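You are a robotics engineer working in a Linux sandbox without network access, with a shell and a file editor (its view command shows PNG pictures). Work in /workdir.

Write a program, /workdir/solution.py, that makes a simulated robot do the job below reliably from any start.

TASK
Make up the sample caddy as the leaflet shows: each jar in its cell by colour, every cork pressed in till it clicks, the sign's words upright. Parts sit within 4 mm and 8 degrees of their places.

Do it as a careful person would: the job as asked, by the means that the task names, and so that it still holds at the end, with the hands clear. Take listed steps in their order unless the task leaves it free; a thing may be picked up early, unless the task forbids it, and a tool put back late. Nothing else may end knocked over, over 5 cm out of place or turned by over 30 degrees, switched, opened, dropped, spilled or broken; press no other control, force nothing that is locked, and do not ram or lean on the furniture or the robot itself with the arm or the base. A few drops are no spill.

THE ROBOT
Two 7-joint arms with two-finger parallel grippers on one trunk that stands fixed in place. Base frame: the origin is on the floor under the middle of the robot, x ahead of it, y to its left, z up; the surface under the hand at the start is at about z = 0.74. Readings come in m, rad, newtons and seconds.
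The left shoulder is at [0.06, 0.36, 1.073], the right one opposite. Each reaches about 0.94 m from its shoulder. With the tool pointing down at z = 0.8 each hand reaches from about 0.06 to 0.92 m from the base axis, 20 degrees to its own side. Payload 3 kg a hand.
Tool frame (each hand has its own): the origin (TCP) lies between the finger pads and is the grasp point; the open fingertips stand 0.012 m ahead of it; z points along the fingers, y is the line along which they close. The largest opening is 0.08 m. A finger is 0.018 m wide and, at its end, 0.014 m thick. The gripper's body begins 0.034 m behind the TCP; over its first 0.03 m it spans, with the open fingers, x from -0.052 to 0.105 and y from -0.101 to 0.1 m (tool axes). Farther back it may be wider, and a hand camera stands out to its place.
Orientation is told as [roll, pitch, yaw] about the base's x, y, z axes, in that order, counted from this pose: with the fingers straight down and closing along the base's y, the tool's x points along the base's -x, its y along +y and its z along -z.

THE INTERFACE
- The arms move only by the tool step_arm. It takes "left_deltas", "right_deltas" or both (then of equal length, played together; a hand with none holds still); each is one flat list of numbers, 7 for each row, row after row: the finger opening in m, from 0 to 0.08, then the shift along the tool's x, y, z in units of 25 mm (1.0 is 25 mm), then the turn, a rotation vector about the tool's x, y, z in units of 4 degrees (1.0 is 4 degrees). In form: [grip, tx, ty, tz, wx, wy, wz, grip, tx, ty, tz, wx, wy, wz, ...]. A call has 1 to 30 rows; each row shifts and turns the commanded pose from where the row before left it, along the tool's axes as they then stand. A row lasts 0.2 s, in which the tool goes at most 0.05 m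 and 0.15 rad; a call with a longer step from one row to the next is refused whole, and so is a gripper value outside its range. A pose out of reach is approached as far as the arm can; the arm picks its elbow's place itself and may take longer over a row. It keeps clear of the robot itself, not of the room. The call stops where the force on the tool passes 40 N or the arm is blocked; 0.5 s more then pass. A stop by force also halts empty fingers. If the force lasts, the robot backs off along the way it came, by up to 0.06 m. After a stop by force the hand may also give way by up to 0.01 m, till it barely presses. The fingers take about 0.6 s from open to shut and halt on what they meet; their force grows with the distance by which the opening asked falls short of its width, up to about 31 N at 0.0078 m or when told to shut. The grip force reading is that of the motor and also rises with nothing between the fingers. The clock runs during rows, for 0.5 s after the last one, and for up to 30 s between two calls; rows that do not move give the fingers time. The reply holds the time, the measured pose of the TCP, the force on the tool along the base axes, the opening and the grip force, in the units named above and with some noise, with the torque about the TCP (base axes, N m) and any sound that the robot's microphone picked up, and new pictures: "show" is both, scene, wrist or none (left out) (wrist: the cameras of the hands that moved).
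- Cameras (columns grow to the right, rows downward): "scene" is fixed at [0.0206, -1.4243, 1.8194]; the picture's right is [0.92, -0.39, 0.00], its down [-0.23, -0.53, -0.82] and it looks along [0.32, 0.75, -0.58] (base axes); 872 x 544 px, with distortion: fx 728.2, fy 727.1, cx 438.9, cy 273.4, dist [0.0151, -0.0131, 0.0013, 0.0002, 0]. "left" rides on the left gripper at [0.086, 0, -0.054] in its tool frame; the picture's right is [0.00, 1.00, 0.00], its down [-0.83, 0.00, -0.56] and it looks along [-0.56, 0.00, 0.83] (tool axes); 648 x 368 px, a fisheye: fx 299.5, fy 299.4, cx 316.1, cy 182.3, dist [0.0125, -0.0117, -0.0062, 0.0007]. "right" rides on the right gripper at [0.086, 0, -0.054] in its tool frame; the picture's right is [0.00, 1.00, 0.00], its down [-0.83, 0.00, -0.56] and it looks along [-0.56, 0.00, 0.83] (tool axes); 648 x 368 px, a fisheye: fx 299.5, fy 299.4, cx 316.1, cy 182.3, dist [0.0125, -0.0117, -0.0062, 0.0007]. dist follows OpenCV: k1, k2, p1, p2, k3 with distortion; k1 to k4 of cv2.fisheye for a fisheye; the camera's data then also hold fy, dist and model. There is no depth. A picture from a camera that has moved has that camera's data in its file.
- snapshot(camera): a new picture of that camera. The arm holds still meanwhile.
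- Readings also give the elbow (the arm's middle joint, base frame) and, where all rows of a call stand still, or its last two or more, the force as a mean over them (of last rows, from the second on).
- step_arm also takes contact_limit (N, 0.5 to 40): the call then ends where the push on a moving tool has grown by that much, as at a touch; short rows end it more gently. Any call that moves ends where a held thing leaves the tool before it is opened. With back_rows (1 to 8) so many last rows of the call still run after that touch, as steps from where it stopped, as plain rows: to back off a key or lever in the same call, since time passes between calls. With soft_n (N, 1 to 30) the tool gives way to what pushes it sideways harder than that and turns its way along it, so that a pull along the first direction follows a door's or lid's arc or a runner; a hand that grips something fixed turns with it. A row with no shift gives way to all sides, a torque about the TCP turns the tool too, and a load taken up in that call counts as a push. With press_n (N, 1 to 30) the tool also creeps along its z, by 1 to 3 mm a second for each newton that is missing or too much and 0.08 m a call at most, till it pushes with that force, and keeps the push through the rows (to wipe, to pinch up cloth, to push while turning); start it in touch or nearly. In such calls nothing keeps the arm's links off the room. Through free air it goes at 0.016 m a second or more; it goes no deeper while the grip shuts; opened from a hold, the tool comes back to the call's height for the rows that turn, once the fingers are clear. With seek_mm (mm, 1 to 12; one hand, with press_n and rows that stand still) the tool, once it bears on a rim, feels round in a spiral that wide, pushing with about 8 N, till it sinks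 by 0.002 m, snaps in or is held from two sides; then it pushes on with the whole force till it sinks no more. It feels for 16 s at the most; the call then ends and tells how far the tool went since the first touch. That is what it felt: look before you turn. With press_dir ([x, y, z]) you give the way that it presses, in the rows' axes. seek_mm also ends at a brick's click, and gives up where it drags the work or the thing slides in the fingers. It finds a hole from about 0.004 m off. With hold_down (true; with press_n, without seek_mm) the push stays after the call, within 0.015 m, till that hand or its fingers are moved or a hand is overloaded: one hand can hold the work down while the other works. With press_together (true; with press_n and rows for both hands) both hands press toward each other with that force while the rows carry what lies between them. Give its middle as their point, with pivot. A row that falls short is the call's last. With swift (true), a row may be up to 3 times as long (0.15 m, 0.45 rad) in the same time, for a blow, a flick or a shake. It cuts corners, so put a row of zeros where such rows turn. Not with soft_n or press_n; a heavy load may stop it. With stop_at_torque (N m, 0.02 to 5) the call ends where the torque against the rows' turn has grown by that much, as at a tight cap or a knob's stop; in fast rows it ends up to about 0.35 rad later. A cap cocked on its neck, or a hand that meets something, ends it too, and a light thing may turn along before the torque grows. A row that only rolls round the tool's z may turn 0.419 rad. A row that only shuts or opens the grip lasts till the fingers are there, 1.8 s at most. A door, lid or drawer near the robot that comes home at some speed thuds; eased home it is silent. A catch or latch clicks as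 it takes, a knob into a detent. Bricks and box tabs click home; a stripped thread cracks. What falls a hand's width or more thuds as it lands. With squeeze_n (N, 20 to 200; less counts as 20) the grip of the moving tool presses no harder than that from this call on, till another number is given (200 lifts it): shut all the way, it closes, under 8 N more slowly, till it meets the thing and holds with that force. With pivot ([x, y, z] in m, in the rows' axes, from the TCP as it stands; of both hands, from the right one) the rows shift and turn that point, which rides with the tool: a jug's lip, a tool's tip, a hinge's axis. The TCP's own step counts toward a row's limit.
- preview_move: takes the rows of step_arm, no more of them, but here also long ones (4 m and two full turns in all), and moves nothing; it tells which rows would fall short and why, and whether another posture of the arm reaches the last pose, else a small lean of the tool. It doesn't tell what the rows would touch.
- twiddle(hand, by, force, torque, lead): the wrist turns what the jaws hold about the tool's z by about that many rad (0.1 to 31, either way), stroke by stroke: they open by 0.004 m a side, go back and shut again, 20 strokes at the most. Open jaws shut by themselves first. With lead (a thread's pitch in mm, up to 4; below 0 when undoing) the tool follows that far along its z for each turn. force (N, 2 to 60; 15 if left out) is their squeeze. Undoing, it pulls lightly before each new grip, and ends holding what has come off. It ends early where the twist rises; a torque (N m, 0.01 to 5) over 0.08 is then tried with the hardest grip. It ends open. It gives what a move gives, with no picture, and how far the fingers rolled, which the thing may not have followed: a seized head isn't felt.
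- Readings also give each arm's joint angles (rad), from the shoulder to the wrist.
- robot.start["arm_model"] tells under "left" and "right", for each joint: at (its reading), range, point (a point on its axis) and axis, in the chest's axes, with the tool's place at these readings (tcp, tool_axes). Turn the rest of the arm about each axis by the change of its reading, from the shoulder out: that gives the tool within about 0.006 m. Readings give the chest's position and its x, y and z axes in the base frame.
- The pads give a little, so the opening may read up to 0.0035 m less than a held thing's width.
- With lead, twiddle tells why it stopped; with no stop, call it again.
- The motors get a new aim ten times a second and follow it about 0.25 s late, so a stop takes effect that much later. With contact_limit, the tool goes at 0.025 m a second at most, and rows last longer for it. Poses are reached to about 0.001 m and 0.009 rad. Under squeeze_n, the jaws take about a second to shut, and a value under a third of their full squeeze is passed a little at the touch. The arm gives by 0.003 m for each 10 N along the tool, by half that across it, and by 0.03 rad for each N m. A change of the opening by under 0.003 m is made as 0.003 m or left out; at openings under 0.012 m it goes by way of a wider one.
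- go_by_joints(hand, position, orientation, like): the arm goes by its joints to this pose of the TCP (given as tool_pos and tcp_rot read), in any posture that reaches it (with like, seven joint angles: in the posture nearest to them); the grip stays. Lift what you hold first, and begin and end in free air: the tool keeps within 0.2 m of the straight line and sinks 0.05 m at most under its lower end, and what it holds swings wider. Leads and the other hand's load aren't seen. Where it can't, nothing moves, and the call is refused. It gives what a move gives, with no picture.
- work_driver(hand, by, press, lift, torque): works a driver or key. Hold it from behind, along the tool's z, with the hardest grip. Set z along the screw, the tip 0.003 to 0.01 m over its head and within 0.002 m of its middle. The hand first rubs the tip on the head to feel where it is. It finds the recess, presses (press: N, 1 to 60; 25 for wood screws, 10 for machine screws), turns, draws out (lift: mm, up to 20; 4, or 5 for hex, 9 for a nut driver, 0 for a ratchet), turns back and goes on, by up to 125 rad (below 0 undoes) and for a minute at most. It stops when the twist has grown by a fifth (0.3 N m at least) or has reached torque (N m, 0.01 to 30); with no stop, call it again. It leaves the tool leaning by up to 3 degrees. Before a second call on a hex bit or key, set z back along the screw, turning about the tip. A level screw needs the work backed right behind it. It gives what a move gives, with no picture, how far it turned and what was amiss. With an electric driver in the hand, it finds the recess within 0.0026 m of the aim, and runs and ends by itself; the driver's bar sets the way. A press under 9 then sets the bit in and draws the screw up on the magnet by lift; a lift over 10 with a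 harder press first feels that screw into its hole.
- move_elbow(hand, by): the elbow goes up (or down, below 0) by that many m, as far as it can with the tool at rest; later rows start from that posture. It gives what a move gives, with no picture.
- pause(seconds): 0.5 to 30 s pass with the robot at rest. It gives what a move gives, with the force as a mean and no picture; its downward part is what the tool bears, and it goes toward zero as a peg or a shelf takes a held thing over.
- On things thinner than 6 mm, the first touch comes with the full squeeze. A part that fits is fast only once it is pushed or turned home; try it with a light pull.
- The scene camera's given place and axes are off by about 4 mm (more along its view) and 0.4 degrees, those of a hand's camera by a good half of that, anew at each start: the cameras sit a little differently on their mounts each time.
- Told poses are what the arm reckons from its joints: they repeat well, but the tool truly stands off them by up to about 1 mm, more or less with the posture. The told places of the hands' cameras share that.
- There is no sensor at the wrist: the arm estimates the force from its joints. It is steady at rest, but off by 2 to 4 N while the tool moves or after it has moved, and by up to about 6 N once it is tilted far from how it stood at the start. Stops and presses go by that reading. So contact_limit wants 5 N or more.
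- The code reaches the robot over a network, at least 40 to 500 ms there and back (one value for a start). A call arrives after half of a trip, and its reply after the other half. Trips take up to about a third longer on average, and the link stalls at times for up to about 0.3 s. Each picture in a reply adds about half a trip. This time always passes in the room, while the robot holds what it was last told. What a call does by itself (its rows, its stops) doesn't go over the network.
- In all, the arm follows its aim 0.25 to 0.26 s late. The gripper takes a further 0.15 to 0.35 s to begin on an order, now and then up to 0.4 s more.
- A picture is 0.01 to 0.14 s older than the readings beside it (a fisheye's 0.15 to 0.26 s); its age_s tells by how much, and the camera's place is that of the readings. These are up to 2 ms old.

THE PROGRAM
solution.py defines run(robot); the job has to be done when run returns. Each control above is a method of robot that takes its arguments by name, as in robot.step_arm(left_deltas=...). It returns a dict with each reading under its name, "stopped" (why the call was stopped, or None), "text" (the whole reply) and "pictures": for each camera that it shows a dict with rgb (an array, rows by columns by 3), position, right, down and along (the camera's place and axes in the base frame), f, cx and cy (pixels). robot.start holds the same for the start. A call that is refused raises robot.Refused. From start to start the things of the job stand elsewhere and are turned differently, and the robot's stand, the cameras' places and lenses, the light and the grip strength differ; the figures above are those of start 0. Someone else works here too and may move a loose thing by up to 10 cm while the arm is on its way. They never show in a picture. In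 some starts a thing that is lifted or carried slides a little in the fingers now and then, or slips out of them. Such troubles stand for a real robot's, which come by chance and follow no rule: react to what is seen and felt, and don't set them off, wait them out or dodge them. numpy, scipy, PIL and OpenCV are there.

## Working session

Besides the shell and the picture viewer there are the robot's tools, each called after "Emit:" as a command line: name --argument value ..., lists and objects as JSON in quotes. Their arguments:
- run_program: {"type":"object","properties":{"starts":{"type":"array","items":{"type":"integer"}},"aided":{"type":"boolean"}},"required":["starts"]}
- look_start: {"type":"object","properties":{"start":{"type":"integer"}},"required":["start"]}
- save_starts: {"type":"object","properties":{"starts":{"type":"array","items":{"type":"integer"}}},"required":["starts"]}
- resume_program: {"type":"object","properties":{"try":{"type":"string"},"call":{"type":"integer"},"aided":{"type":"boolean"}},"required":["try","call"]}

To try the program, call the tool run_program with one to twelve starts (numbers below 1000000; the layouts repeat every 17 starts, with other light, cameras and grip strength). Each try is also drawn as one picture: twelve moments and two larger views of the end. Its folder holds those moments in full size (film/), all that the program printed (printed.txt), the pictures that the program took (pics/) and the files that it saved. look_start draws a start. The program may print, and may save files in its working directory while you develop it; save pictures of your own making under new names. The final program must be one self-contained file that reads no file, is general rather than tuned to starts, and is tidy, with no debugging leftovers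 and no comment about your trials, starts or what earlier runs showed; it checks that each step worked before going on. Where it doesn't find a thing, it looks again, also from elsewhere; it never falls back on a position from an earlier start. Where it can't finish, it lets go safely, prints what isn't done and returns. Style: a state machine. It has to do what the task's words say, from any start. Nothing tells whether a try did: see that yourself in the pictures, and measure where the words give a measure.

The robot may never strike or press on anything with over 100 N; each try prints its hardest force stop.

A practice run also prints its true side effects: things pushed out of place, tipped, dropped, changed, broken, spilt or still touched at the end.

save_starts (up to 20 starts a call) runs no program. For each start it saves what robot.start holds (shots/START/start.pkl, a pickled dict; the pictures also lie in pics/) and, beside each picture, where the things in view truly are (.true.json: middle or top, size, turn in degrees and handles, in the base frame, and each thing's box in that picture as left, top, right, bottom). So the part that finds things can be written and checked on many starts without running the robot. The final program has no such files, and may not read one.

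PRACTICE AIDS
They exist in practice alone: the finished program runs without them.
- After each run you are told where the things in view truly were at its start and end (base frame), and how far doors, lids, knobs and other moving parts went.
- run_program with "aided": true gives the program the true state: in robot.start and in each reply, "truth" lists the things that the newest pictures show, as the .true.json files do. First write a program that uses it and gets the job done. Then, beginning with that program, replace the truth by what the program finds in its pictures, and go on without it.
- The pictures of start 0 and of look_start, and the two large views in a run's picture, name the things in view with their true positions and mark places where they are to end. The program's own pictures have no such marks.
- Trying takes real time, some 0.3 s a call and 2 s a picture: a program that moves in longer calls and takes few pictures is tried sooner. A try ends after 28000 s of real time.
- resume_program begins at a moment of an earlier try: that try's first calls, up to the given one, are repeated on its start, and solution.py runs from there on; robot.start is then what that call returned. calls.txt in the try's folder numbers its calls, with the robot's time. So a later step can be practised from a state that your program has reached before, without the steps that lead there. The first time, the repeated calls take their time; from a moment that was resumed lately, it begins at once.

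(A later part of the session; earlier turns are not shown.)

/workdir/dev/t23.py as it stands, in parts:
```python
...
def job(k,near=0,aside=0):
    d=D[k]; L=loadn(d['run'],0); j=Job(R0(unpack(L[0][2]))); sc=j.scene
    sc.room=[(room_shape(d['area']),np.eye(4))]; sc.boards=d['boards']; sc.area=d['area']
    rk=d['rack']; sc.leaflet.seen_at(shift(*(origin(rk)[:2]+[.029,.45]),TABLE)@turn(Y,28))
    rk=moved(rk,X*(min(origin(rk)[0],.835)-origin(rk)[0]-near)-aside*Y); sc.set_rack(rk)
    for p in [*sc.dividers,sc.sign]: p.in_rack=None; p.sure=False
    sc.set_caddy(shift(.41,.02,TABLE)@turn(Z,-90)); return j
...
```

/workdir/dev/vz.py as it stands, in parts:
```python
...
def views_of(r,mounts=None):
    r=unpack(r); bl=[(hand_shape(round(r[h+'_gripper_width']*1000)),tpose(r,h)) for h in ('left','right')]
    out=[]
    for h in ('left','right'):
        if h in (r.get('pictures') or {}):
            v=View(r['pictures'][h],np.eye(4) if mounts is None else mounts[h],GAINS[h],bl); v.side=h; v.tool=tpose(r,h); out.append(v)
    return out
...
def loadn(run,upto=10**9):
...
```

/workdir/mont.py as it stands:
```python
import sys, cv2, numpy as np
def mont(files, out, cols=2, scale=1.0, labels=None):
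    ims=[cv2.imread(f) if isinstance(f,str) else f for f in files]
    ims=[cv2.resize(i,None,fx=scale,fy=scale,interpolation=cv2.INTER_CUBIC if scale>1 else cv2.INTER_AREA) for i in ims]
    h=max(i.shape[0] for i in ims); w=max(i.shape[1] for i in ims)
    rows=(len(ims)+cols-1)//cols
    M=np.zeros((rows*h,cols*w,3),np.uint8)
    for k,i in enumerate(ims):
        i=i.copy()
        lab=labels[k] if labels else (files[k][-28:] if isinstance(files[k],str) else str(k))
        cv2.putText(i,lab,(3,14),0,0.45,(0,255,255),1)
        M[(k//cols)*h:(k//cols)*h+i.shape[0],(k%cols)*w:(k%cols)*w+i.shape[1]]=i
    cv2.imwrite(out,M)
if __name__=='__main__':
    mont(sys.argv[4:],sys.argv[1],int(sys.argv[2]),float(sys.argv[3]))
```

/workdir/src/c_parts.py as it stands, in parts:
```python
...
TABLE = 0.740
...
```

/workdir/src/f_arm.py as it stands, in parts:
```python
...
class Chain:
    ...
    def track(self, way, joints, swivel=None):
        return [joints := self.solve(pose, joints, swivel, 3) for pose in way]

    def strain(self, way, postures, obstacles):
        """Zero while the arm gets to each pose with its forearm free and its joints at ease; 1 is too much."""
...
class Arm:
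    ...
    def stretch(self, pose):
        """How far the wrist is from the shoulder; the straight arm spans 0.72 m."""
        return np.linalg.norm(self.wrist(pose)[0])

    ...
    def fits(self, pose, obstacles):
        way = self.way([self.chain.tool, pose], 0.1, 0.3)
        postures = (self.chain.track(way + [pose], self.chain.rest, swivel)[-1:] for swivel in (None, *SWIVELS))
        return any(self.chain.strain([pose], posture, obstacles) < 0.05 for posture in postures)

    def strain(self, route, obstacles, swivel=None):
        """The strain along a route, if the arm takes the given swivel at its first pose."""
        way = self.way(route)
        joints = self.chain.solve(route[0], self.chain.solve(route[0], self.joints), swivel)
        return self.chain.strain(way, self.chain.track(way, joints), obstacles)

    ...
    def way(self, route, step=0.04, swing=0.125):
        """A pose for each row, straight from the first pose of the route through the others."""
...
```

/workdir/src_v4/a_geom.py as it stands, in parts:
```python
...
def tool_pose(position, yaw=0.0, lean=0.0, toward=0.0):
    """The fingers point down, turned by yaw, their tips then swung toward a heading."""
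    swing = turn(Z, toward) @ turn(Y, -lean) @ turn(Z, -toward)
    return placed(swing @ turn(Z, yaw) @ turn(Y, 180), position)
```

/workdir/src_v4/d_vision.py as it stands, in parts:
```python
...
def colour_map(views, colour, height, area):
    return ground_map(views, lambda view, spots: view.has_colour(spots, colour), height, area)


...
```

```bash
cd /workdir && cat dev/t23.py | head -60; cat dev/kin.py | head -80; grep -n "== make_way\|TROUBLE\|cramped\|way_for_rack" runs/01[45]_start*/log.txt | grep -v "divider\|014_start\(34\|35\|38\|40\|44\|45\|46\|47\|48\|49\|41\)" | sed 's/runs.//; s/.log.txt//' | cut -c1-150 | head -70
```

```text
exec(open('/workdir/dev/why.py').read().split("if __name__")[0])
D=pickle.load(open('/workdir/dev/layouts.pkl','rb'))
def job(k,near=0,aside=0):
    d=D[k]; L=loadn(d['run'],0); j=Job(R0(unpack(L[0][2]))); sc=j.scene
    sc.room=[(room_shape(d['area']),np.eye(4))]; sc.boards=d['boards']; sc.area=d['area']
    rk=d['rack']; sc.leaflet.seen_at(shift(*(origin(rk)[:2]+[.029,.45]),TABLE)@turn(Y,28))
    rk=moved(rk,X*(min(origin(rk)[0],.835)-origin(rk)[0]-near)-aside*Y); sc.set_rack(rk)
    for p in [*sc.dividers,sc.sign]: p.in_rack=None; p.sure=False
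    sc.set_caddy(shift(.41,.02,TABLE)@turn(Z,-90)); return j
def cork(x,y,tilt,h,shape=CORK):
    P=turn(Z,h)@turn(Y,tilt); P=moved(P,Z*(TABLE-apply(P,shape.skin)[:,2].min())); return Thing('cork',shape,centred(shape,P,np.array([x,y,0])))
def tell(j,t,arm=None):
    g=j.round_grip(arm or j.right,t)
    if g is None: return '     --     '
    g,o=g; G=t.pose@g; return 'L%02.0f%s%.3f%s%02.0f'%(angle(G[:3,2],-Z),'s' if can_stand(t.shape,g) else 't',(arm or j.right).stretch(G),'E' if abs(g[2,1])>.7 else 'a',(o-width_in(t.shape,g))*1000)
if __name__=='__main__':
  for k,x,y,tilt,hs in [(3,.893,-.395,0,[0]),(9,.865,-.044,0,[0]),(13,.869,-.369,0,[0]),(10,.907,-.324,0,[0]),(10,.926,-.236,0,[0]),(7,.944,-.431,93,[-10,0,10]),
      (0,.894,-.285,93,[-10,0,10]),(5,.884,-.381,92,[0,90,180]),(6,.893,-.421,92,[0,90,180])]:
    for near,aside in ((0,0),(.06,0),(.1,0)):
        j=job(k,near,aside); t0=time.time()
        print(k,x,y,tilt,near,*[tell(j,cork(x,y,tilt,h)) for h in hs],'%.1fs'%(time.time()-t0),flush=True)
"""dev: recorded survey, then a perfect kinematic robot with blind perception; catches planning errors"""
import sys,os; sys.path.insert(0,'/workdir/dev'); os.environ['OPENBLAS_NUM_THREADS']='1'
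import numpy as np, copy
from scipy.spatial.transform import Rotation as R
from rec import load,unpack
class Kin:
    class Refused(Exception): pass
    def __init__(s,run,upto,g):
        s.L=load(run)[:upto+1]; s.start=unpack(s.L[0][2]); s.n=0; s.upto=upto; s.g=g; s.shut={'left':0,'right':0}; s.r=None; s.rows=0; s.was={}
    def pose(s,h): return s.g['frame'](s.r[h+'_tool_pos'],R.from_euler('xyz',s.r[h+'_tcp_rot']).as_matrix()@np.diag([-1.,1,-1]))
    def pic(s,h):
        p=dict(s.start['pictures'][h]); c=s.pose(h)@s.cit[h]
        p.update(position=c[:3,3],right=c[:3,0],down=c[:3,1],along=c[:3,2]); return p
    def snapshot(s,camera): return {'pictures':{camera:s.pic(camera)}}
    def go_by_joints(s,hand,position,orientation,like):
        r=s.r=dict(s.r); s.n+=1; r['text']=''; r['stopped']=None; r[hand+'_joint angles']=like; r['time_s']+=1.5; return r
    def step_arm(s,**k):
        s.n+=1
        if s.n<=s.upto:
            s.r=unpack(s.L[s.n][2]); s.cit={a.side:a.camera_in_tool for a in s.g['_J'][0].rig.arms}; return s.r
        r=s.r=dict(s.r); r['truth']=[]; r['text']=''; r['stopped']=None; r['pictures']={}
        for a in s.g['_J'][0].rig.arms:
            h=a.side
            if h+'_deltas' not in k: continue
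            P=a.aim; q=a.joints; rows=np.reshape(k[h+'_deltas'],(-1,7)); assert len(rows)<=30
            for w in rows:
                assert np.linalg.norm(w[1:4])<=2.0001 and np.linalg.norm(w[4:])*np.radians(4)<=.15, w
                P=P@s.g['frame'](w[1:4]*.025,R.from_rotvec(np.radians(w[4:]*4)).as_matrix())
                q=a.chain.solve(P,q); st=a.chain.strain([P],[q],s.g['_J'][0].scene.room or [s.g['_J'][0].rig.other(a).hand])
                if st>.6: s.g['log']('  !! UNREACH',h,P[:3,3].round(3),round(st,2),q.round(2))
            r[h+'_joint angles']=list(q)
            r[h+'_tool_pos']=list(P[:3,3]); r[h+'_tcp_rot']=list(R.from_matrix(P[:3,:3]@np.diag([-1.,1,-1])).as_euler('xyz'))
            r[h+'_gripper_width']=w[0] if w[0]>0 else s.shut[h]
            if w[0]>0 and s.was.get(h)==0: s.shut[h]=0
            s.was[h]=w[0]
            if 'show' in k: r['pictures'][h]=s.pic(h)
        r['time_s']+=len(rows)*.2+1
        if 'press_n' in k: r['text']='heard: snap'
        return r
def kin(run,upto=4,logfile='/tmp/kin.txt',extra=None):
    g={'__name__':'sol'}; src='/workdir/solution.py'; exec(compile(open(src).read(),src,'exec'),g)
    rb=Kin(run,upto,g); rb.name=run; J=g['Job']
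    exec(open('/workdir/dev/kin_stubs.py').read(),g|{'rb':rb,'g':g})
    if extra: extra(g)
    g['run'](rb,logfile); return g
if __name__=='__main__':
    for run in sys.argv[1:]:
        f='/tmp/kin_%s.txt'%run; g=kin('/workdir/runs/'+run,logfile=f)
        L=open(f).read().splitlines(); print(run,L[-1],'unreach',sum('UNREACH' in l for l in L),'standups',sum('== stand_up' in l for l in L),'swivels',sum(' swivel ' in l for l in L),'makeway',sum('== make_way' in l for l in L),'done',sum('== check' in l for l in L),'troubles',sum('TROUBLE' in l for l in L))
014_start42:137:[ 76 196.3 c8] TROUBLE the left hand finds no place to look from
015_start51:628:[290 611.9 c48] == make_way cork of the purple jar
015_start51:635:[292 620.6 c55]   cramped None
015_start51:636:[292 620.6 c60]   cramped lean 27>55 st 0.708 open 43 ends 1
015_start51:637:[292 620.6 c61]   way_for_rack [-40.0 -120.0 0.0]
015_start51:652:[301 654.5 c67]   cramped lean 27>54 st 0.708 open 43 ends 1
015_start51:661:[303 666.3 c73]   cramped lean 27>54 st 0.708 open 43 ends 1
015_start51:747:[344 763.1 c78] TROUBLE the sign has slipped out of the fingers
015_start51:784:[362 800.5 c79] TROUBLE the sign is not found
015_start51:792:[367 816.4 c79] TROUBLE the sign is not found
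015_start51:799:[371 827.9 c79] TROUBLE the sign is not found
015_start51:807:[376 843.0 c80] TROUBLE the sign is not found
015_start51:817:[383 861.0 c80] TROUBLE the sign is not found
015_start51:824:[387 872.5 c81] TROUBLE the sign is not found
015_start51:832:[392 887.0 c81] TROUBLE the sign is not found
015_start51:840:[397 901.6 c81] TROUBLE the sign is not found
015_start51:847:[401 912.9 c82] TROUBLE the sign is not found
015_start51:855:[406 928.3 c82] TROUBLE the sign is not found
015_start51:865:[413 945.1 c83] TROUBLE the sign is not found
015_start52:848:[391 817.7 c64]   cramped lean 2>179 st 0.547 open 41 ends 0
015_start56:663:[306 673.7 c48] == make_way cork of the purple jar
015_start57:160:[ 81 206.6 c13] TROUBLE stopped in row 1 (right hand): the force on the tool passed its limit at 40 N (the readings are from after the
015_start57:172:[ 86 213.3 c14] TROUBLE stopped in row 1 (right hand): the force on the tool passed its limit at 52 N (the readings are from after the
015_start57:184:[ 91 220.2 c14] TROUBLE stopped in row 1 (right hand): the force on the tool passed its limit at 43 N (the readings are from after the
015_start57:612:[298 619.1 c22] TROUBLE the yellow jar does not go in
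015_start57:628:[305 645.2 c22] TROUBLE the yellow jar does not go in
015_start57:661:[320 687.6 c23] TROUBLE the yellow jar does not go in
015_start57:677:[327 713.8 c23] TROUBLE the yellow jar does not go in
015_start57:742:[358 791.2 c25] TROUBLE the green jar does not go in
015_start57:758:[365 806.9 c25] TROUBLE the green jar does not go in
015_start57:779:[375 824.6 c26] TROUBLE the green jar has slipped out of the fingers
015_start57:831:[398 883.9 c28] TROUBLE the green jar does not go in
015_start57:907:[430 958.5 c31] TROUBLE the orange jar does not go in
015_start57:1017:[475 1078.7 c52] TROUBLE the cork of the red jar does not go in
015_start57:1033:[482 1103.8 c53] TROUBLE the cork of the red jar does not go in
015_start57:1066:[497 1145.1 c54] TROUBLE the cork of the red jar does not go in
015_start57:1082:[504 1170.2 c54] TROUBLE the cork of the red jar does not go in
015_start57:1114:[519 1210.4 c55] TROUBLE the cork of the red jar does not go in
015_start57:1130:[526 1235.5 c56] TROUBLE the cork of the red jar does not go in
015_start57:1162:[541 1275.4 c57] TROUBLE the cork of the red jar does not go in
015_start57:1178:[548 1300.2 c57] TROUBLE the cork of the red jar does not go in
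015_start57:1190:[553 1309.7 c57] TROUBLE the cork of the red jar does not stand up
015_start57:1214:[564 1343.9 c58] TROUBLE the cork of the red jar does not go in
015_start57:1230:[571 1368.8 c58] TROUBLE the cork of the red jar does not go in
015_start57:1403:[644 1509.2 c66] == make_way cork of the purple jar
015_start57:1410:[646 1520.1 c75]   cramped lean 16>0 st 0.708 open 41 ends 0
015_start57:1411:[646 1520.1 c83]   cramped lean 16>0 st 0.708 open 41 ends 0
015_start57:1420:[648 1541.7 c92]   cramped lean 16>1 st 0.707 open 41 ends 0
015_start57:1506:[692 1677.3 c105] TROUBLE the cork of the purple jar does not stand up
015_start57:1533:[705 1715.2 c109] TROUBLE the cork of the purple jar does not stand up
015_start58:626:[290 644.0 c48] == make_way cork of the purple jar
015_start58:633:[292 652.3 c52]   cramped None
015_start58:634:[292 652.3 c55]   cramped None
015_start58:635:[292 652.3 c55] TROUBLE the cork of the purple jar is out of reach
015_start58:658:[295 671.0 c66] == make_way cork of the purple jar
015_start58:665:[297 688.9 c69]   cramped None
015_start58:666:[297 688.9 c70]   cramped lean 48>-12 st 0.711 open 43 ends 0
015_start58:667:[297 688.9 c71]   way_for_rack [-40.0 80.0 0.0]
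015_start58:682:[306 713.8 c73]   cramped lean 48>-12 st 0.711 open 43 ends 0
015_start58:691:[308 723.9 c76]   cramped lean 47>-3 st 0.711 open 41 ends 0
015_start60:224:[118 268.1 c15] TROUBLE the red jar has slipped out of the fingers
015_start60:230:[121 277.9 c15] TROUBLE the red jar is not found
015_start61:287:[142 310.6 c17] TROUBLE the blue jar is not where it was
015_start61:654:[298 628.8 c49] == make_way cork of the purple jar
015_start61:661:[300 635.0 c52]   cramped None
015_start61:662:[300 635.0 c54]   cramped lean 58>48 st 0.709 open 41 ends 0
015_start61:663:[300 635.0 c55]   way_for_rack [-70.0 -40.0 0.0]
015_start61:678:[309 659.7 c59]   cramped lean 58>48 st 0.709 open 41 ends 0
015_start61:703:[325 705.4 c61] TROUBLE it found no way there; nothing moved
015_start64:416:[198 462.8 c40] TROUBLE the cork of the red jar did not come between the fingers
```

```bash
cd /workdir && grep -n "== make_way\|TROUBLE\|cramped\|way_for_rack\|== bring\|== calib" runs/015_start6[456]/log.txt | sed 's/runs.//; s/.log.txt//' | cut -c1-150 | head -40; sed -n 1,30p runs/015_start64/log.txt | cut -c1-200; sed -n 626,640p runs/015_start58/log.txt | cut -c1-200; sed -n 655,668p runs/015_start58/log.txt | cut -c1-200
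```

```text
015_start64:22:[  4  10.9 c8] == bring_caddy 
015_start64:35:[ 15  45.4 c9] == calibrate 
015_start64:416:[198 462.8 c40] TROUBLE the cork of the red jar did not come between the fingers
015_start64:640:[291 647.0 c63] TROUBLE the cork of the purple jar is not where it was
015_start64:663:[294 660.0 c81] == make_way cork of the purple jar
015_start64:670:[296 685.5 c88]   cramped lean 27>102 st 0.709 open 44 ends 0
015_start64:671:[296 685.5 c95]   cramped lean 27>102 st 0.709 open 44 ends 0
015_start64:681:[301 708.8 c95] TROUBLE the cork of the purple jar did not come between the fingers
015_start64:707:[304 721.9 c111] == make_way cork of the purple jar
015_start64:714:[306 745.6 c119]   cramped None
015_start64:715:[306 745.6 c119] TROUBLE the cork of the purple jar is out of reach
015_start64:739:[309 764.3 c135] == make_way cork of the purple jar
015_start64:744:[311 787.0 c136] TROUBLE the cork of the purple jar is not where it was
015_start64:770:[314 797.6 c157] == make_way cork of the purple jar
015_start64:777:[316 827.5 c166]   cramped None
015_start64:778:[316 827.5 c166] TROUBLE the cork of the purple jar is out of reach
015_start64:804:[319 847.5 c193] == make_way cork of the purple jar
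015_start64:809:[321 880.5 c193] TROUBLE the cork of the purple jar is not where it was
015_start64:832:[324 891.3 c210] == make_way cork of the purple jar
015_start64:837:[326 915.6 c210] TROUBLE the cork of the purple jar is not where it was
015_start64:859:[329 926.1 c231] == make_way cork of the purple jar
015_start64:866:[331 954.8 c238]   cramped None
015_start64:867:[331 954.8 c239] TROUBLE the cork of the purple jar is out of reach
015_start64:892:[334 973.4 c255] == make_way cork of the purple jar
015_start64:899:[336 997.5 c263]   cramped None
015_start64:900:[336 997.5 c263] TROUBLE the cork of the purple jar is out of reach
015_start64:924:[339 1016.3 c282] == make_way cork of the purple jar
015_start64:929:[341 1041.4 c282] TROUBLE the cork of the purple jar is not where it was
015_start64:953:[344 1051.9 c306] == make_way cork of the purple jar
015_start64:960:[346 1084.4 c315]   cramped None
015_start64:961:[346 1084.4 c316] TROUBLE the cork of the purple jar is out of reach
015_start65:22:[  4  10.9 c8] == bring_caddy 
015_start65:36:[ 14  42.7 c9] == calibrate 
015_start65:199:[104 239.3 c16] TROUBLE the red jar is not where it was
015_start66:22:[  4  11.0 c8] == bring_caddy 
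015_start66:35:[ 14  42.6 c9] == calibrate 
015_start66:614:[284 603.9 c52] == make_way cork of the purple jar
[  0   0.0 c0] == survey 
[  1   2.5 c0]   play l 7 L  [479.1 119.7 999.8] err [-0.9 -0.3 -0.2] [0.11 -0.20 -0.02] w 80.0 F [-0.4, 0.9, -0.2] j3 0.3 
[  1   2.5 c0]   play r 8 L  [480.0 -420.5 1000.2] err [0.0 -0.5 0.2] [0.28 0.03 0.23] w 80.0 F [1.4, -1.1, -0.7] j3 -0.2 
[  2   5.2 c0]   play l 8 L  [700.6 119.0 1000.1] err [0.6 -1.0 0.1] [0.11 -0.20 -0.02] w 80.0 F [-1.3, 0.9, -0.5] j3 0.2 
[  2   5.2 c0]   play r 8 L  [700.5 -419.7 999.2] err [0.5 0.3 -0.8] [-0.11 0.03 0.14] w 80.0 F [1.5, -0.9, -0.9] j3 -0.1 
[  3   8.3 c0]   play l 10 L  [700.5 399.2 999.5] err [0.5 -0.8 -0.5] [-0.00 -0.20 -0.00] w 80.0 F [-0.7, 0.2, -0.4] j3 0.1 
[  3   8.3 c0]   play r 10 L  [700.2 -139.7 999.5] err [0.2 0.3 -0.5] [-0.22 0.03 0.16] w 80.0 F [0.7, -0.9, -1.9] j3 0.0 
[  4  10.9 c0]   play l 8 L  [479.9 399.4 1000.0] err [-0.1 -0.6 0.0] [-0.00 -0.03 -0.00] w 80.0 F [-1.1, 0.6, 0.6] j3 0.1 
[  4  10.9 c0]   play r 8 L  [480.0 -140.7 999.9] err [0.0 -0.7 -0.1] [-0.22 0.03 0.16] w 80.0 F [1.3, -1.3, -0.9] j3 0.1 
[  4  10.9 c1]     settle 0.77 [830.3 -122.6 748.0] tilt 0.0 yaw -89.8 moved [5.3 -2.6 0.0]
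[  4  10.9 c1]     settle 0.72 [834.2 -122.4 748.0] tilt 0.0 yaw -89.8 moved [3.9 0.2 0.0]
[  4  10.9 c2]     settle 0.65 [840.4 458.5 748.0] tilt 0.0 yaw -90.2 moved [30.4 -1.5 0.0]
[  4  10.9 c2]     settle 0.29 [834.0 458.4 748.0] tilt 0.0 yaw -90.2 moved [-6.4 -0.1 0.0]
[  4  10.9 c4]     settle 0.88 [706.6 112.4 740.0] tilt 0.0 yaw 48.5 moved [1.0 0.4 0.0]
[  4  10.9 c4]     settle 0.77 [863.2 328.0 740.0] tilt 28.0 yaw 0.1 moved [-0.9 3.0 0.0]
[  4  10.9 c4]     round 0.76 [553.2 543.2 748.7] tilt 0.0 yaw -0.0
[  4  10.9 c5]     round 0.69 [749.8 499.1 749.6] tilt 0.1 yaw -0.0
[  4  10.9 c6]     round 0.72 [530.6 364.9 749.0] tilt 0.0 yaw 0.0
[  4  10.9 c7]     round 0.82 [748.5 421.3 749.1] tilt 0.0 yaw -0.0
[  4  10.9 c8]     round 0.76 [687.0 345.2 749.1] tilt 0.1 yaw -0.0
[  4  10.9 c8]     round 0.74 [759.9 286.4 750.5] tilt 0.1 yaw 0.0
[  4  10.9 c8] == bring_caddy 
[  5  22.1 c9]   play r 11   [470.4 -450.6 1019.6] err [0.4 -0.6 -0.4] [-0.20 0.11 -0.01] w 80.0 F [0.8, -1.1, -0.8] j3 -0.4 
[  6  25.6 c9]   play l 11 L  [672.5 152.7 865.7] err [-0.1 -0.5 -0.3] [-0.25 0.07 0.05] w 50.0 F [-0.3, 0.6, -0.5] j3 0.1 
[  6  25.6 c9]     settle 0.89 [706.4 113.4 740.0] tilt 0.0 yaw 48.4 moved [-0.2 1.0 0.0]
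[  6  25.6 c9]   see_caddy  | vs truth [-0.6 1.4 0.0] tilt 0 yaw 49.0
[  7  26.8 c9]   play l 2   [671.9 153.7 805.8] err [-0.5 -0.5 -0.2] [-0.25 0.07 0.10] w 50.0 F [-0.9, 0.3, 1.6] j3 0.1 
[  8  28.6 c9]   play l 4  {'contact_limit': 9} [672.1 154.0 775.7] err [-0.3 -0.2 -0.3] [-0.20 -0.05 0.10] w 50.0 F [-0.6, 0.6, 1.7] j3 0.1 
[  9  30.4 c9]   play l 1   [672.2 153.7 775.9] err [-0.2 -0.5 -0.1] [-0.16 -0.01 0.10] w 25.4 F [0.8, -0.4, 1.5] j3 0.1 
[ 10  32.8 c9]   play l 5  {'contact_limit': 30} [672.6 154.5 817.5] err [0.2 0.3 -0.5] [0.10 0.29 0.10] w 25.4 F [-1.1, 0.4, -11.2] j3 0.1  | vs truth [0.7 0.3 0.2] tilt 0 yaw 48.0
[290 644.0 c48] == make_way cork of the purple jar
[291 649.2 c48]   play r 20 L  [899.0 -403.7 867.4] err [0.0 0.0 0.0] [-0.01 -0.23 0.26] w 79.5 F [-0.1, 0.1, -2.2] j3 -0.1 
[292 652.3 c49]   play r 10 L  [893.5 -454.7 867.0] err [-0.1 -1.1 0.2] [-0.25 -0.07 -0.12] w 79.5 F [0.6, 0.1, -2.0] j3 0.3 
[292 652.3 c49]     settle 0.79 [915.5 182.6 740.0] tilt 28.0 yaw -0.3 moved [0.4 -4.0 0.0]
[292 652.3 c49]     round 0.70 [957.7 -426.0 748.9] tilt 60.3 yaw -158.8
[292 652.3 c49]     settle 0.49 [945.5 -430.3 740.0] tilt 0.0 yaw -0.0 moved [-2.9 -0.6 0.0]
[292 652.3 c49]   see_round cork of the purple jar False [957.7 -426.0 748.9] tilt 60.3 yaw -158.8 
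[292 652.3 c52]   cramped None
[292 652.3 c55]   cramped None
[292 652.3 c55] TROUBLE the cork of the purple jar is out of reach
[292 652.3 c55] == recover cork of the purple jar
[293 661.6 c55]   play r 6  {'contact_limit': 25} [893.2 -453.9 917.2] err [-0.4 -0.3 0.4] [-0.20 -0.05 -0.10] w 79.5 F [0.8, -0.1, -1.6] j3 0.3 
[293 661.6 c55] == find cork of the purple jar
[294 665.8 c55]   play r 16 L  [857.6 -398.5 934.0] err [-0.1 -0.7 0.4] [0.02 -0.41 -0.03] w 79.5 F [0.8, -1.6, -1.4] j3 -0.2 
[295 671.0 c55]   play r 21 L  [854.9 -447.2 934.2] err [0.6 -0.7 0.6] [0.02 -0.21 0.02] w 79.5 F [-0.5, -0.8, -1.9] j3 0.4 
[295 671.0 c66]     cork 0.30 [756.8 -339.8 763.9] tilt 92.3 yaw -178.8
[295 671.0 c66] == pick_cork cork of the purple jar
[295 671.0 c66] == take cork of the purple jar
[295 671.0 c66] == make_way cork of the purple jar
[296 685.4 c66]   play r 16 L  [893.1 -403.3 867.1] err [0.1 -0.8 0.4] [-0.01 -0.23 0.01] w 79.5 F [-1.6, -0.7, -1.6] j3 -0.2 
[297 688.9 c66]   play r 12 L  [896.5 -464.1 866.1] err [0.4 -0.6 -0.6] [-0.01 0.02 0.10] w 79.5 F [-0.8, 1.1, -0.8] j3 0.4 
[297 688.9 c66]     settle 0.79 [912.2 181.9 740.0] tilt 28.0 yaw -0.1 moved [-3.2 -0.6 0.0]
[297 688.9 c66]     round 0.70 [930.3 -429.3 756.3] tilt 92.5 yaw 176.9
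[297 688.9 c66]     settle 0.44 [943.7 -429.3 740.0] tilt 0.0 yaw 0.0 moved [1.9 0.7 0.0]
[297 688.9 c66]   see_round cork of the purple jar False [930.3 -429.3 756.3] tilt 92.5 yaw 176.9 
[297 688.9 c69]   cramped None
[297 688.9 c70]   cramped lean 48>-12 st 0.711 open 43 ends 0
[297 688.9 c71]   way_for_rack [-40.0 80.0 0.0]
[297 688.9 c71]   > slide_rack
```

Emit:
look_start --start 64

```text
time_s: 0.0
left_tool_pos: [0.4933, 0.2799, 1.0471]
left_tcp_rot: [0.0, 0.0, 0.002]
left_ft_force: [0.0, 0.0, 0.0]
left_moment: [0.0, 0.0, 0.0]
left_gripper_width: 0.08
left_grip_force: 0.0
left_joint angles: [0.068, -0.295, 0.112, 2.454, 0.038, 0.981, 0.154]
left_elbow: [0.0461, 0.3521, 1.3989]
right_tool_pos: [0.5227, -0.1901, 1.0145]
right_tcp_rot: [0.0, 0.0, 0.0]
right_ft_force: [0.0, 0.0, 0.0]
right_moment: [0.0, 0.0, 0.0]
right_gripper_width: 0.08
right_grip_force: 0.1
right_joint angles: [0.258, -0.093, 0.091, 2.334, 0.01, 0.901, 0.344]
right_elbow: [0.1092, -0.3391, 1.395]
chest position: [0.0, 0.0001, 1.073]
chest axes: [[1.0, 0.0004, 0.0], [-0.0004, 1.0, 0.0], [0.0, 0.0, 1.0]]
pictures: runs/016_start64/pics/000_scene.png, runs/016_start64/pics/000_right.png, runs/016_start64/pics/000_left.png
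```

View /workdir/runs/016_start64/pics/000_scene.png

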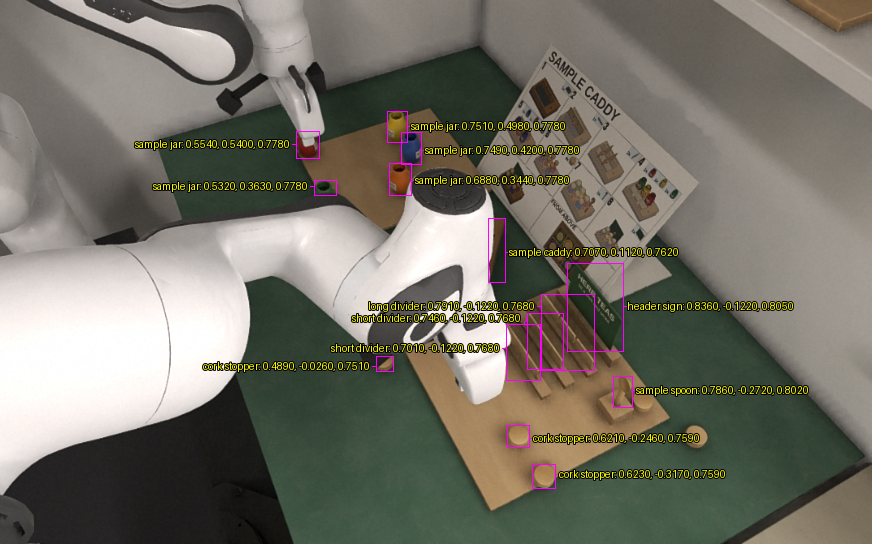

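```bash
cd /workdir && sed -n 630,720p runs/015_start64/log.txt | cut -c1-200; sed -n 408,418p runs/015_start64/log.txt | cut -c1-200
```

```text
[289 637.2 c60]   < tamp -0.0008000000000000229
[289 637.2 c60] == check cork of the orange jar
[290 639.5 c60]   play r 4 L  [384.1 -158.2 914.7] err [0.9 0.3 0.7] [0.07 -0.09 0.11] w 79.6 F [1.8, -0.8, -0.6] j3 0.3 
[290 639.5 c60]     settle 0.81 [407.6 -180.1 740.0] tilt 0.0 yaw -89.4 moved [0.0 -0.0 0.0]
[290 639.5 c60]   see_caddy  | vs truth [-0.4 -1.1 0.0] tilt 0 yaw -90.0
[290 639.5 c60]     settle 0.76 [376.9 -163.4 805.0] tilt 0.0 yaw -89.4 moved [0.4 0.7 0.0]
[290 639.5 c60] == pick_cork cork of the purple jar
[290 639.5 c63] == take cork of the purple jar
[291 647.0 c63]   play r 19 L  [570.6 -260.9 811.0] err [1.2 -0.1 0.6] [-0.07 0.17 -0.15] w 79.6 F [0.7, -0.7, -0.8] j3 0.2 
[291 647.0 c63]     round 0.13 [632.8 -307.0 764.7] tilt 91.9 yaw -19.3
[291 647.0 c63] TROUBLE the cork of the purple jar is not where it was
[291 647.0 c63] == recover cork of the purple jar
[292 649.9 c63]   play r 6  {'contact_limit': 25} [570.3 -260.2 861.6] err [0.9 0.6 1.2] [-0.07 0.17 -0.21] w 79.6 F [0.3, -1.8, -0.7] j3 0.2 
[292 649.9 c63] == find cork of the purple jar
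[293 656.2 c63]   play r 27 L  [578.5 -272.7 947.0] err [1.4 0.2 0.4] [-0.13 0.22 0.02] w 79.6 F [1.1, -1.1, -1.8] j3 0.2 
[294 660.0 c63]   play r 14 L  [583.7 -319.4 947.1] err [0.9 0.2 0.5] [-0.16 -0.17 0.06] w 79.6 F [0.5, -1.7, -0.9] j3 0.2 
[294 660.0 c69]     round 0.30 [768.2 -281.0 756.8] tilt 63.0 yaw 158.1
[294 660.0 c69]     round 0.47 [385.1 -22.4 771.7] tilt 180.0 yaw 180.0
[294 660.0 c70]     round 0.48 [307.2 -79.8 750.4] tilt 62.1 yaw -20.2
[294 660.0 c70]     round 0.39 [445.8 -90.4 764.5] tilt 92.3 yaw -141.7
[294 660.0 c71]     round 0.61 [854.3 -190.5 748.7] tilt 61.0 yaw 160.1
[294 660.0 c72]     round 0.42 [349.2 -243.6 765.1] tilt 91.8 yaw -81.9
[294 660.0 c73]     round 0.41 [835.3 -306.2 755.7] tilt 91.6 yaw -4.5
[294 660.0 c74]     round 0.57 [838.6 -144.7 747.8] tilt 0.0 yaw -0.0
[294 660.0 c74]     round 0.00 [853.5 -276.5 739.0] tilt 0.0 yaw 0.0
[294 660.0 c75]     round 0.43 [313.3 -157.9 763.9] tilt 180.0 yaw -180.0
[294 660.0 c75]     round 0.55 [339.2 -41.6 758.5] tilt 61.9 yaw -80.1
[294 660.0 c76]     round 0.56 [699.7 -42.8 748.4] tilt 62.0 yaw -120.9
[294 660.0 c76]     cork 0.48 [307.2 -79.8 750.4] tilt 62.1 yaw -20.2
[294 660.0 c76]     cork 0.47 [385.1 -22.4 771.7] tilt 180.0 yaw 180.0
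[294 660.0 c76]     cork 0.43 [313.3 -157.9 763.9] tilt 180.0 yaw -180.0
[294 660.0 c76] == pick_cork cork of the purple jar
[294 660.0 c78] == take cork of the purple jar
[294 660.0 c81] == make_way cork of the purple jar
[295 681.1 c81]   play r 14 L  [825.5 -281.2 886.4] err [0.0 0.0 0.0] [0.09 -0.06 -0.01] w 79.6 F [0.8, -1.3, 0.1] j3 0.0 
[296 685.5 c81]   play r 17 L  [793.0 -267.7 884.3] err [0.0 0.6 -0.5] [0.07 -0.15 -0.05] w 79.6 F [0.6, -2.3, -1.1] j3 0.3 
[296 685.5 c81]     settle 0.76 [862.5 327.9 740.0] tilt 28.0 yaw 0.1 moved [-0.8 -0.2 0.0]
[296 685.5 c81]     round 0.71 [827.4 -285.2 748.9] tilt 0.0 yaw -0.0
[296 685.5 c81]     settle 0.71 [827.7 -285.0 748.0] tilt 0.0 yaw -0.0 moved [0.3 0.2 0.0]
[296 685.5 c81]   see_round cork of the purple jar True [827.7 -285.0 748.0] tilt 0.0 yaw -0.0 
[296 685.5 c88]   cramped lean 27>102 st 0.709 open 44 ends 0
[296 685.5 c95]   cramped lean 27>102 st 0.709 open 44 ends 0
[297 703.6 c95]   play r 13 L  [834.2 -314.3 824.5] err [-0.3 0.2 -0.1] [-0.12 -0.03 -0.01] w 79.6 F [1.7, -1.7, -0.2] j3 0.6 
[297 703.6 c95]     round 0.66 [826.7 -282.7 747.3] tilt 0.0 yaw -0.0
[297 703.6 c95]     settle 0.68 [827.3 -283.5 748.0] tilt 0.0 yaw -0.0 moved [0.6 -0.8 0.0]
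[297 703.6 c95]   see_round cork of the purple jar True [827.3 -283.5 748.0] tilt 0.0 yaw -0.0 
[298 705.2 c95]   play r 1   [831.4 -299.5 797.6] err [0.1 0.2 -0.2] [-0.12 -0.03 -0.12] w 43.6 F [0.9, -2.0, -1.7] j3 0.6 
[299 707.0 c95]   play r 4  {'contact_limit': 9} [829.9 -290.8 781.0] err [0.4 0.4 0.2] [-0.18 0.05 -0.02] w 43.6 F [1.1, -2.1, -1.0] j3 0.6 
[299 707.0 c95]     TEXT ['stopped in row 4 (right hand): TOUCH']
[300 707.8 c95]   play r 1   [830.0 -291.1 781.2] err [0.5 0.1 0.4] [-0.12 -0.03 -0.07] w 43.6 F [1.2, -2.0, -0.9] j3 0.6 
[301 708.8 c95]   play r 2   [835.1 -318.1 834.3] err [0.0 -0.3 0.0] [-0.08 0.01 -0.12] w 43.6 F [0.6, -1.6, -2.6] j3 0.6 
[301 708.8 c95] TROUBLE the cork of the purple jar did not come between the fingers
[301 708.8 c95] == recover cork of the purple jar
[302 711.5 c95]   play r 6  {'contact_limit': 25} [835.1 -318.2 884.1] err [0.0 -0.4 -0.2] [-0.08 0.01 -0.01] w 43.6 F [0.8, -1.7, -1.6] j3 0.6 
[302 711.5 c95] == find cork of the purple jar
[303 718.1 c96]   play r 25 L  [796.7 -262.6 947.7] err [-0.4 0.3 1.1] [0.19 -0.13 -0.17] w 79.6 F [0.8, -2.0, -1.1] j3 0.0 
[304 721.9 c96]   play r 14 L  [801.4 -309.6 946.6] err [-0.3 0.1 0.0] [-0.16 0.16 -0.19] w 79.6 F [1.9, -1.1, -2.4] j3 0.2 
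[304 721.9 c99]     round 0.64 [827.4 -284.5 747.7] tilt 0.0 yaw -0.0
[304 721.9 c99]     round 0.58 [799.8 -63.0 755.7] tilt 91.9 yaw -1.8
[304 721.9 c100]     round 0.59 [788.6 -270.9 758.6] tilt 95.5 yaw 0.7
[304 721.9 c101]     round 0.47 [754.7 -91.1 755.7] tilt 92.2 yaw 1.5
[304 721.9 c101]     round 0.48 [684.3 -53.4 749.4] tilt 61.9 yaw -38.7
[304 721.9 c101]     round 0.45 [698.1 -192.1 739.2] tilt 0.0 yaw -0.0
[304 721.9 c102]     round 0.48 [743.4 -194.9 761.8] tilt 180.0 yaw -180.0
[304 721.9 c103]     round 0.42 [744.7 -131.3 763.3] tilt 89.3 yaw 0.4
[304 721.9 c103]     round 0.41 [709.1 -148.0 763.3] tilt 89.9 yaw -167.8
[304 721.9 c104]     round 0.37 [545.6 -54.0 750.6] tilt 61.5 yaw -42.4
[304 721.9 c105]     round 0.30 [777.5 -171.8 758.0] tilt 92.7 yaw -2.7
[304 721.9 c105]     round 0.38 [793.5 -187.4 757.5] tilt 60.1 yaw 0.2
[304 721.9 c105]     cork 0.64 [827.4 -284.5 747.7] tilt 0.0 yaw -0.0
[304 721.9 c105]     cork 0.58 [799.8 -63.0 755.7] tilt 91.9 yaw -1.8
[304 721.9 c105]     cork 0.47 [754.7 -91.1 755.7] tilt 92.2 yaw 1.5
[304 721.9 c105]     cork 0.45 [698.1 -192.1 739.2] tilt 0.0 yaw -0.0
[304 721.9 c105]     cork 0.37 [545.6 -54.0 750.6] tilt 61.5 yaw -42.4
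[304 721.9 c105]     cork 0.30 [777.5 -171.8 758.0] tilt 92.7 yaw -2.7
[304 721.9 c105] == pick_cork cork of the purple jar
[304 721.9 c109] == take cork of the purple jar
[304 721.9 c111] == make_way cork of the purple jar
[305 741.2 c111]   play r 14 L  [823.5 -281.6 883.9] err [0.1 0.2 0.5] [0.05 -0.03 0.07] w 79.6 F [0.4, -1.9, -1.3] j3 -0.0 
[306 745.6 c111]   play r 17 L  [791.8 -268.7 883.4] err [-0.3 -0.0 -0.0] [-0.04 -0.11 -0.02] w 79.6 F [1.2, -0.8, -0.4] j3 0.3 
[306 745.6 c111]     settle 0.78 [862.2 328.5 740.0] tilt 28.0 yaw 0.2 moved [-0.2 0.6 0.0]
[306 745.6 c112]     round 0.69 [827.7 -284.6 748.5] tilt 0.0 yaw 0.0
[306 745.6 c112]     settle 0.69 [827.9 -284.6 748.0] tilt 0.0 yaw -0.0 moved [0.2 -0.0 0.0]
[306 745.6 c112]   see_round cork of the purple jar True [827.9 -284.6 748.0] tilt 0.0 yaw -0.0 
[306 745.6 c119]   cramped None
[306 745.6 c119] TROUBLE the cork of the purple jar is out of reach
[306 745.6 c119] == recover cork of the purple jar
[307 756.1 c119]   play r 6  {'contact_limit': 25} [792.0 -268.5 933.5] err [-0.1 0.2 0.1] [-0.04 -0.11 -0.02] w 79.6 F [1.1, -1.8, -1.6] j3 0.3 
[307 756.1 c119] == find cork of the purple jar
[308 760.5 c119]   play r 17 L  [797.7 -263.2 947.3] err [0.0 0.7 0.7] [0.09 -0.06 0.08] w 79.6 F [1.6, -2.0, -1.3] j3 0.0 
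[309 764.3 c119]   play r 14 L  [802.2 -310.3 946.5] err [-0.1 0.4 -0.1] [-0.20 -0.12 0.18] w 79.6 F [0.9, -1.4, -0.3] j3 0.2 
[193 455.3 c40]     round 0.83 [488.6 -27.4 739.3] tilt 0.1 yaw -0.0
[193 455.3 c40]     settle 0.83 [488.0 -27.5 740.0] tilt 0.0 yaw -0.0 moved [-0.6 -0.2 0.0]
[193 455.3 c40]   see_round cork of the red jar True [488.0 -27.5 740.0] tilt 0.0 yaw -0.0  | vs truth [-1.0 -1.5 0.5] tilt 0 yaw 119.0
[194 457.0 c40]   play r 1   [487.5 -28.0 790.8] err [-0.5 -0.5 -0.7] [-0.06 0.16 -0.01] w 48.0 F [0.7, -2.2, -0.8] j3 0.4 
[195 458.9 c40]   play r 4  {'contact_limit': 9} [487.4 -27.9 760.3] err [-0.6 -0.4 -1.2] [-0.06 0.16 -0.01] w 48.0 F [1.2, -1.0, -1.4] j3 0.3 
[196 460.3 c40]   play r 1   [487.3 -27.8 760.4] err [-0.7 -0.3 -1.1] [-0.06 0.16 -0.01] w 0.0 F [1.2, -1.0, -1.5] j3 0.3 
[197 461.7 c40]   play r 1   [487.3 -27.8 760.4] err [-0.7 -0.3 -1.1] [-0.06 0.16 -0.01] w 47.6 F [1.2, -1.0, -1.5] j3 0.3 
[198 462.8 c40]   play r 2   [488.0 -28.3 821.2] err [-0.0 -0.8 -0.3] [-0.04 0.11 -0.01] w 47.6 F [0.6, -1.5, -1.8] j3 0.4 
[198 462.8 c40] TROUBLE the cork of the red jar did not come between the fingers
[198 462.8 c40] == recover cork of the red jar
[199 465.4 c40]   play r 6  {'contact_limit': 25} [488.0 -27.4 870.9] err [-0.0 0.1 -0.6] [-0.06 0.16 -0.01] w 47.6 F [0.8, -1.1, -2.0] j3 0.5 
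```

```bash
cd /workdir && cat > dev/t52.py <<'EOF'
exec(open('/workdir/dev/vz.py').read())
ims=[]
for run in sys.argv[1:]:
    L=loadn(run,4); views=[v for l in L[1:5] for v in views_of(l[2])]
    spots,bare=colour_map(views,'table',TABLE,(0.15,1.2,-0.8,0.9))
    xs=spots[:,0,0]; prof=(bare[:,120:240]>.5).mean(1); print(run,'front',xs[np.argmax(prof>.5)],[ (round(x,3),round(p,2)) for x,p in zip(xs,prof)][14:34:2])
    ims.append(cv2.resize((bare[::-1,::-1]*255).astype(np.uint8),None,fx=1.3,fy=1.3))
cv2.imwrite('/workdir/v/a.png',np.vstack([np.hstack(ims[:2]),np.hstack(ims[2:4])]))
EOF
python3 dev/t52.py 015_start64 015_start51 015_start60 015_start66
```

```text
015_start64 front 0.30000000000000016 [(np.float64(0.22), np.float64(0.0)), (np.float64(0.23), np.float64(0.0)), (np.float64(0.24), np.float64(0.0)), (np.float64(0.25), np.float64(0.0)), (np.float64(0.26), np.float64(0.0)), (np.float64(0.27), np.float64(0.0)), (np.float64(0.28), np.float64(0.12)), (np.float64(0.29), np.float64(0.33)), (np.float64(0.3), np.float64(0.6)), (np.float64(0.31), np.float64(0.72))]
015_start51 front 0.30000000000000016 [(np.float64(0.22), np.float64(0.0)), (np.float64(0.23), np.float64(0.0)), (np.float64(0.24), np.float64(0.0)), (np.float64(0.25), np.float64(0.0)), (np.float64(0.26), np.float64(0.0)), (np.float64(0.27), np.float64(0.0)), (np.float64(0.28), np.float64(0.09)), (np.float64(0.29), np.float64(0.32)), (np.float64(0.3), np.float64(0.62)), (np.float64(0.31), np.float64(0.72))]
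015_start60 front 0.31000000000000016 [(np.float64(0.22), np.float64(0.0)), (np.float64(0.23), np.float64(0.0)), (np.float64(0.24), np.float64(0.0)), (np.float64(0.25), np.float64(0.0)), (np.float64(0.26), np.float64(0.0)), (np.float64(0.27), np.float64(0.0)), (np.float64(0.28), np.float64(0.0)), (np.float64(0.29), np.float64(0.0)), (np.float64(0.3), np.float64(0.0)), (np.float64(0.31), np.float64(0.69))]
015_start66 front 0.30500000000000016 [(np.float64(0.22), np.float64(0.0)), (np.float64(0.23), np.float64(0.0)), (np.float64(0.24), np.float64(0.0)), (np.float64(0.25), np.float64(0.0)), (np.float64(0.26), np.float64(0.0)), (np.float64(0.27), np.float64(0.0)), (np.float64(0.28), np.float64(0.0)), (np.float64(0.29), np.float64(0.0)), (np.float64(0.3), np.float64(0.01)), (np.float64(0.31), np.float64(0.72))]
```

View /workdir/v/a.png

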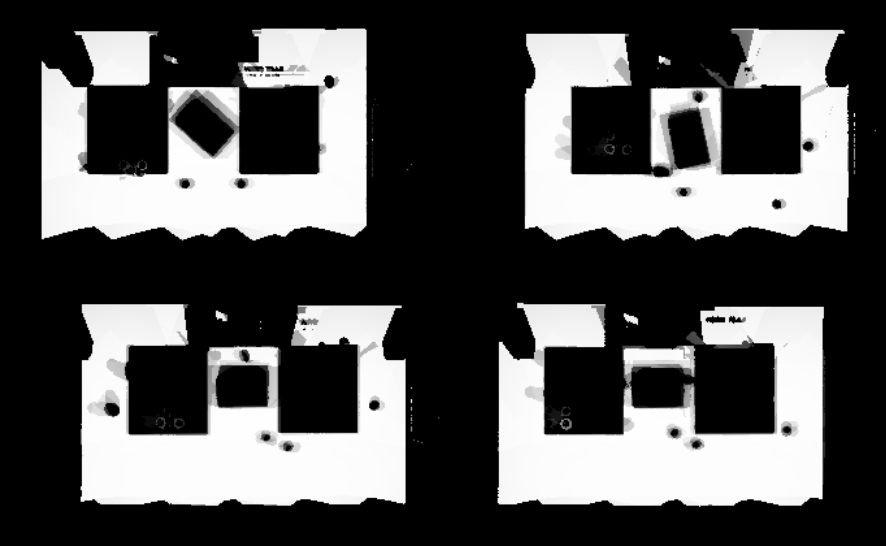

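```bash
cd /workdir && cat > dev/t53.py <<'EOF'
exec(open('/workdir/dev/t23.py').read().split("if __name__")[0])
j=job(13); a=j.right; print(a.chain.low,a.chain.high)
for x in (.41,.38,.36,.34,.32,.30):
    for y in (-.21,-.3):
      for z in (.82,.9):
        P=tool_pose((x,y,z),45); q=a.chain.track(a.way([a.chain.tool,P],.05,.2)+[P]*3,a.chain.rest)[-1]
        print(x,y,z,'%.3f'%a.stretch(P),q.round(2),a.fits(P,j.scene.room),'%.2f'%a.chain.strain([P],[q],j.scene.room))
EOF
python3 dev/t53.py
```

```text
Traceback (most recent call last):
  File "/workdir/dev/t53.py", line 1, in <module>
    exec(open('/workdir/dev/t23.py').read().split("if __name__")[0])
    ~~~~^^^^^^^^^^^^^^^^^^^^^^^^^^^^^^^^^^^^^^^^^^^^^^^^^^^^^^^^^^^^
  File "<string>", line 1
    exec(open('/workdir/dev/why.py').read().split("
                                                  ^
SyntaxError: unterminated string literal (detected at line 1)
```

```bash
cd /workdir && sed -i '1s/.*/exec(open("\/workdir\/dev\/t23.py").read().split("\\nif __name__")[0])/' dev/t53.py && python3 dev/t53.py; cat dev/why.py | head -30
```

```text
[-2.8623 -1.7279 -2.8623  0.1047 -2.8623 -0.576  -3.6477] [2.8623 1.7279 2.8623 3.0369 2.8623 3.1241 2.0769]
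0.41 -0.21 0.82 0.296 [ 0.25  0.11  0.14  2.78 -0.06  0.25 -0.34] True 0.00
0.41 -0.21 0.9 0.295 [ 0.28 -0.17  0.13  2.78  0.04  0.52 -0.41] True 0.00
0.41 -0.3 0.82 0.271 [ 0.15  0.06  0.02  2.86 -0.01  0.22 -0.61] True 0.00
0.41 -0.3 0.9 0.269 [ 0.18 -0.24 -0.01  2.86 -0.01  0.52 -0.61] True 0.00
0.38 -0.21 0.82 0.269 [ 0.27  0.06  0.15  2.86 -0.04  0.22 -0.32] True 0.00
0.38 -0.21 0.9 0.267 [ 0.32 -0.25  0.13  2.87  0.07  0.52 -0.39] True 0.00
0.38 -0.3 0.82 0.242 [ 0.17  0.01  0.01  2.95 -0.    0.19 -0.6 ] False 0.13
0.38 -0.3 0.9 0.240 [ 0.2  -0.33 -0.02  2.95 -0.01  0.52 -0.59] False 0.15
0.36 -0.21 0.82 0.252 [ 0.29  0.02  0.16  2.92 -0.02  0.2  -0.31] False 0.07
0.36 -0.21 0.9 0.250 [ 0.35 -0.3   0.14  2.92  0.08  0.52 -0.38] False 0.08
0.36 -0.3 0.82 0.223 [ 0.19 -0.03  0.    3.01  0.    0.17 -0.59] False 0.27
0.36 -0.3 0.9 0.221 [ 0.21 -0.4  -0.02  3.01 -0.01  0.53 -0.58] False 0.28
0.34 -0.21 0.82 0.234 [ 0.32 -0.01  0.18  2.97  0.01  0.18 -0.3 ] False 0.19
0.34 -0.21 0.9 0.232 [ 0.38 -0.36  0.14  2.98  0.1   0.53 -0.36] False 0.20
0.34 -0.3 0.82 0.204 [ 0.21 -0.07 -0.    3.06 -0.    0.15 -0.57] False 0.40
0.34 -0.3 0.9 0.201 [ 0.22 -0.48 -0.02  3.07 -0.02  0.55 -0.56] False 0.41
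0.32 -0.21 0.82 0.217 [ 0.35 -0.05  0.19  3.02  0.05  0.16 -0.3 ] False 0.30
0.32 -0.21 0.9 0.215 [ 0.41 -0.43  0.15  3.03  0.12  0.54 -0.34] False 0.32
0.32 -0.3 0.82 0.185 [ 0.23 -0.12 -0.    3.12 -0.    0.13 -0.56] False 0.53
0.32 -0.3 0.9 0.182 [ 0.24 -0.57 -0.02  3.13 -0.02  0.58 -0.55] False 0.54
0.3 -0.21 0.82 0.200 [ 0.4  -0.08  0.19  3.07  0.11  0.15 -0.3 ] False 0.42
0.3 -0.21 0.9 0.198 [ 0.45 -0.5   0.16  3.08  0.14  0.56 -0.32] False 0.43
0.3 -0.3 0.82 0.166 [ 0.25 -0.16 -0.    3.18 -0.    0.12 -0.54] False 0.65
0.3 -0.3 0.9 0.163 [ 0.25 -0.67 -0.02  3.19 -0.02  0.62 -0.53] False 0.67
exec(open('/workdir/dev/vz.py').read())
class R0:
    Refused=Exception
    def __init__(s,st): s.start=st
def setup(run):
    L=loadn(run,5); j=Job(R0(unpack(L[0][2]))); V=[v for l in L[1:5] for v in views_of(l[2])]
    j.look_over=lambda m:V; j.survey(); sc=j.scene
    for p in [*sc.dividers,sc.sign]: p.in_rack=None; p.sure=False
    sc.set_caddy(shift(.41,.02,TABLE)@turn(Z,-90))
    return j
def why(j,arm,thing):
    obs=j.fixtures(thing); names=['room','sheet']+['board']*len(j.scene.boards)+[t.name for t in [j.scene.caddy,j.scene.rack,*j.scene.parts] if t.sure]
    res=collections.Counter()
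    for g in round_grips(thing.shape,thing.pose):
        G=thing.pose@g; lean=round(angle(G[:3,2],-Z))
        if not arm.reaches(G,backed(G),moved(G,.04*Z)): res[lean,'reach' if arm.wrist_turn(G)<148 else 'wrist']+=1; continue
        h=arm.bodies(G,opening_for(thing.shape,g))[0]
        gs=[min(gap(arm.bodies(backed(G,b),opening_for(thing.shape,g))[0],[o]) for b in (0,.02,.05)) for o in obs]
        if min(gs)<.002: res[lean,names[int(np.argmin(gs))]]+=1; continue
        res[lean,'OK' if arm.fits(G,obs) else 'fits']+=1
    print(sorted(k+(v,) for k,v in res.items() if k[1] not in('reach','wrist')))
if __name__=='__main__':
    j=setup('014_start44'); print(j.scene.room[1][1][:3,3],j.scene.room[1][0].boxes); t=Thing('cork',CORK,shift(.926,-.236,.74)); why(j,j.right,t)
    j.scene.set_rack(moved(j.scene.rack.pose,-.06*X)); why(j,j.right,t)
    j=setup('014_start34'); print(j.scene.room[1][1][:3,3],j.scene.room[1][0].boxes); t=Thing('cork',CORK,shift(.8825,-.2845,.7565)@turn(Y,93)); why(j,j.right,t)
    j.scene.set_rack(moved(j.scene.rack.pose,-.06*X-.12*Y)); why(j,j.right,t)
```

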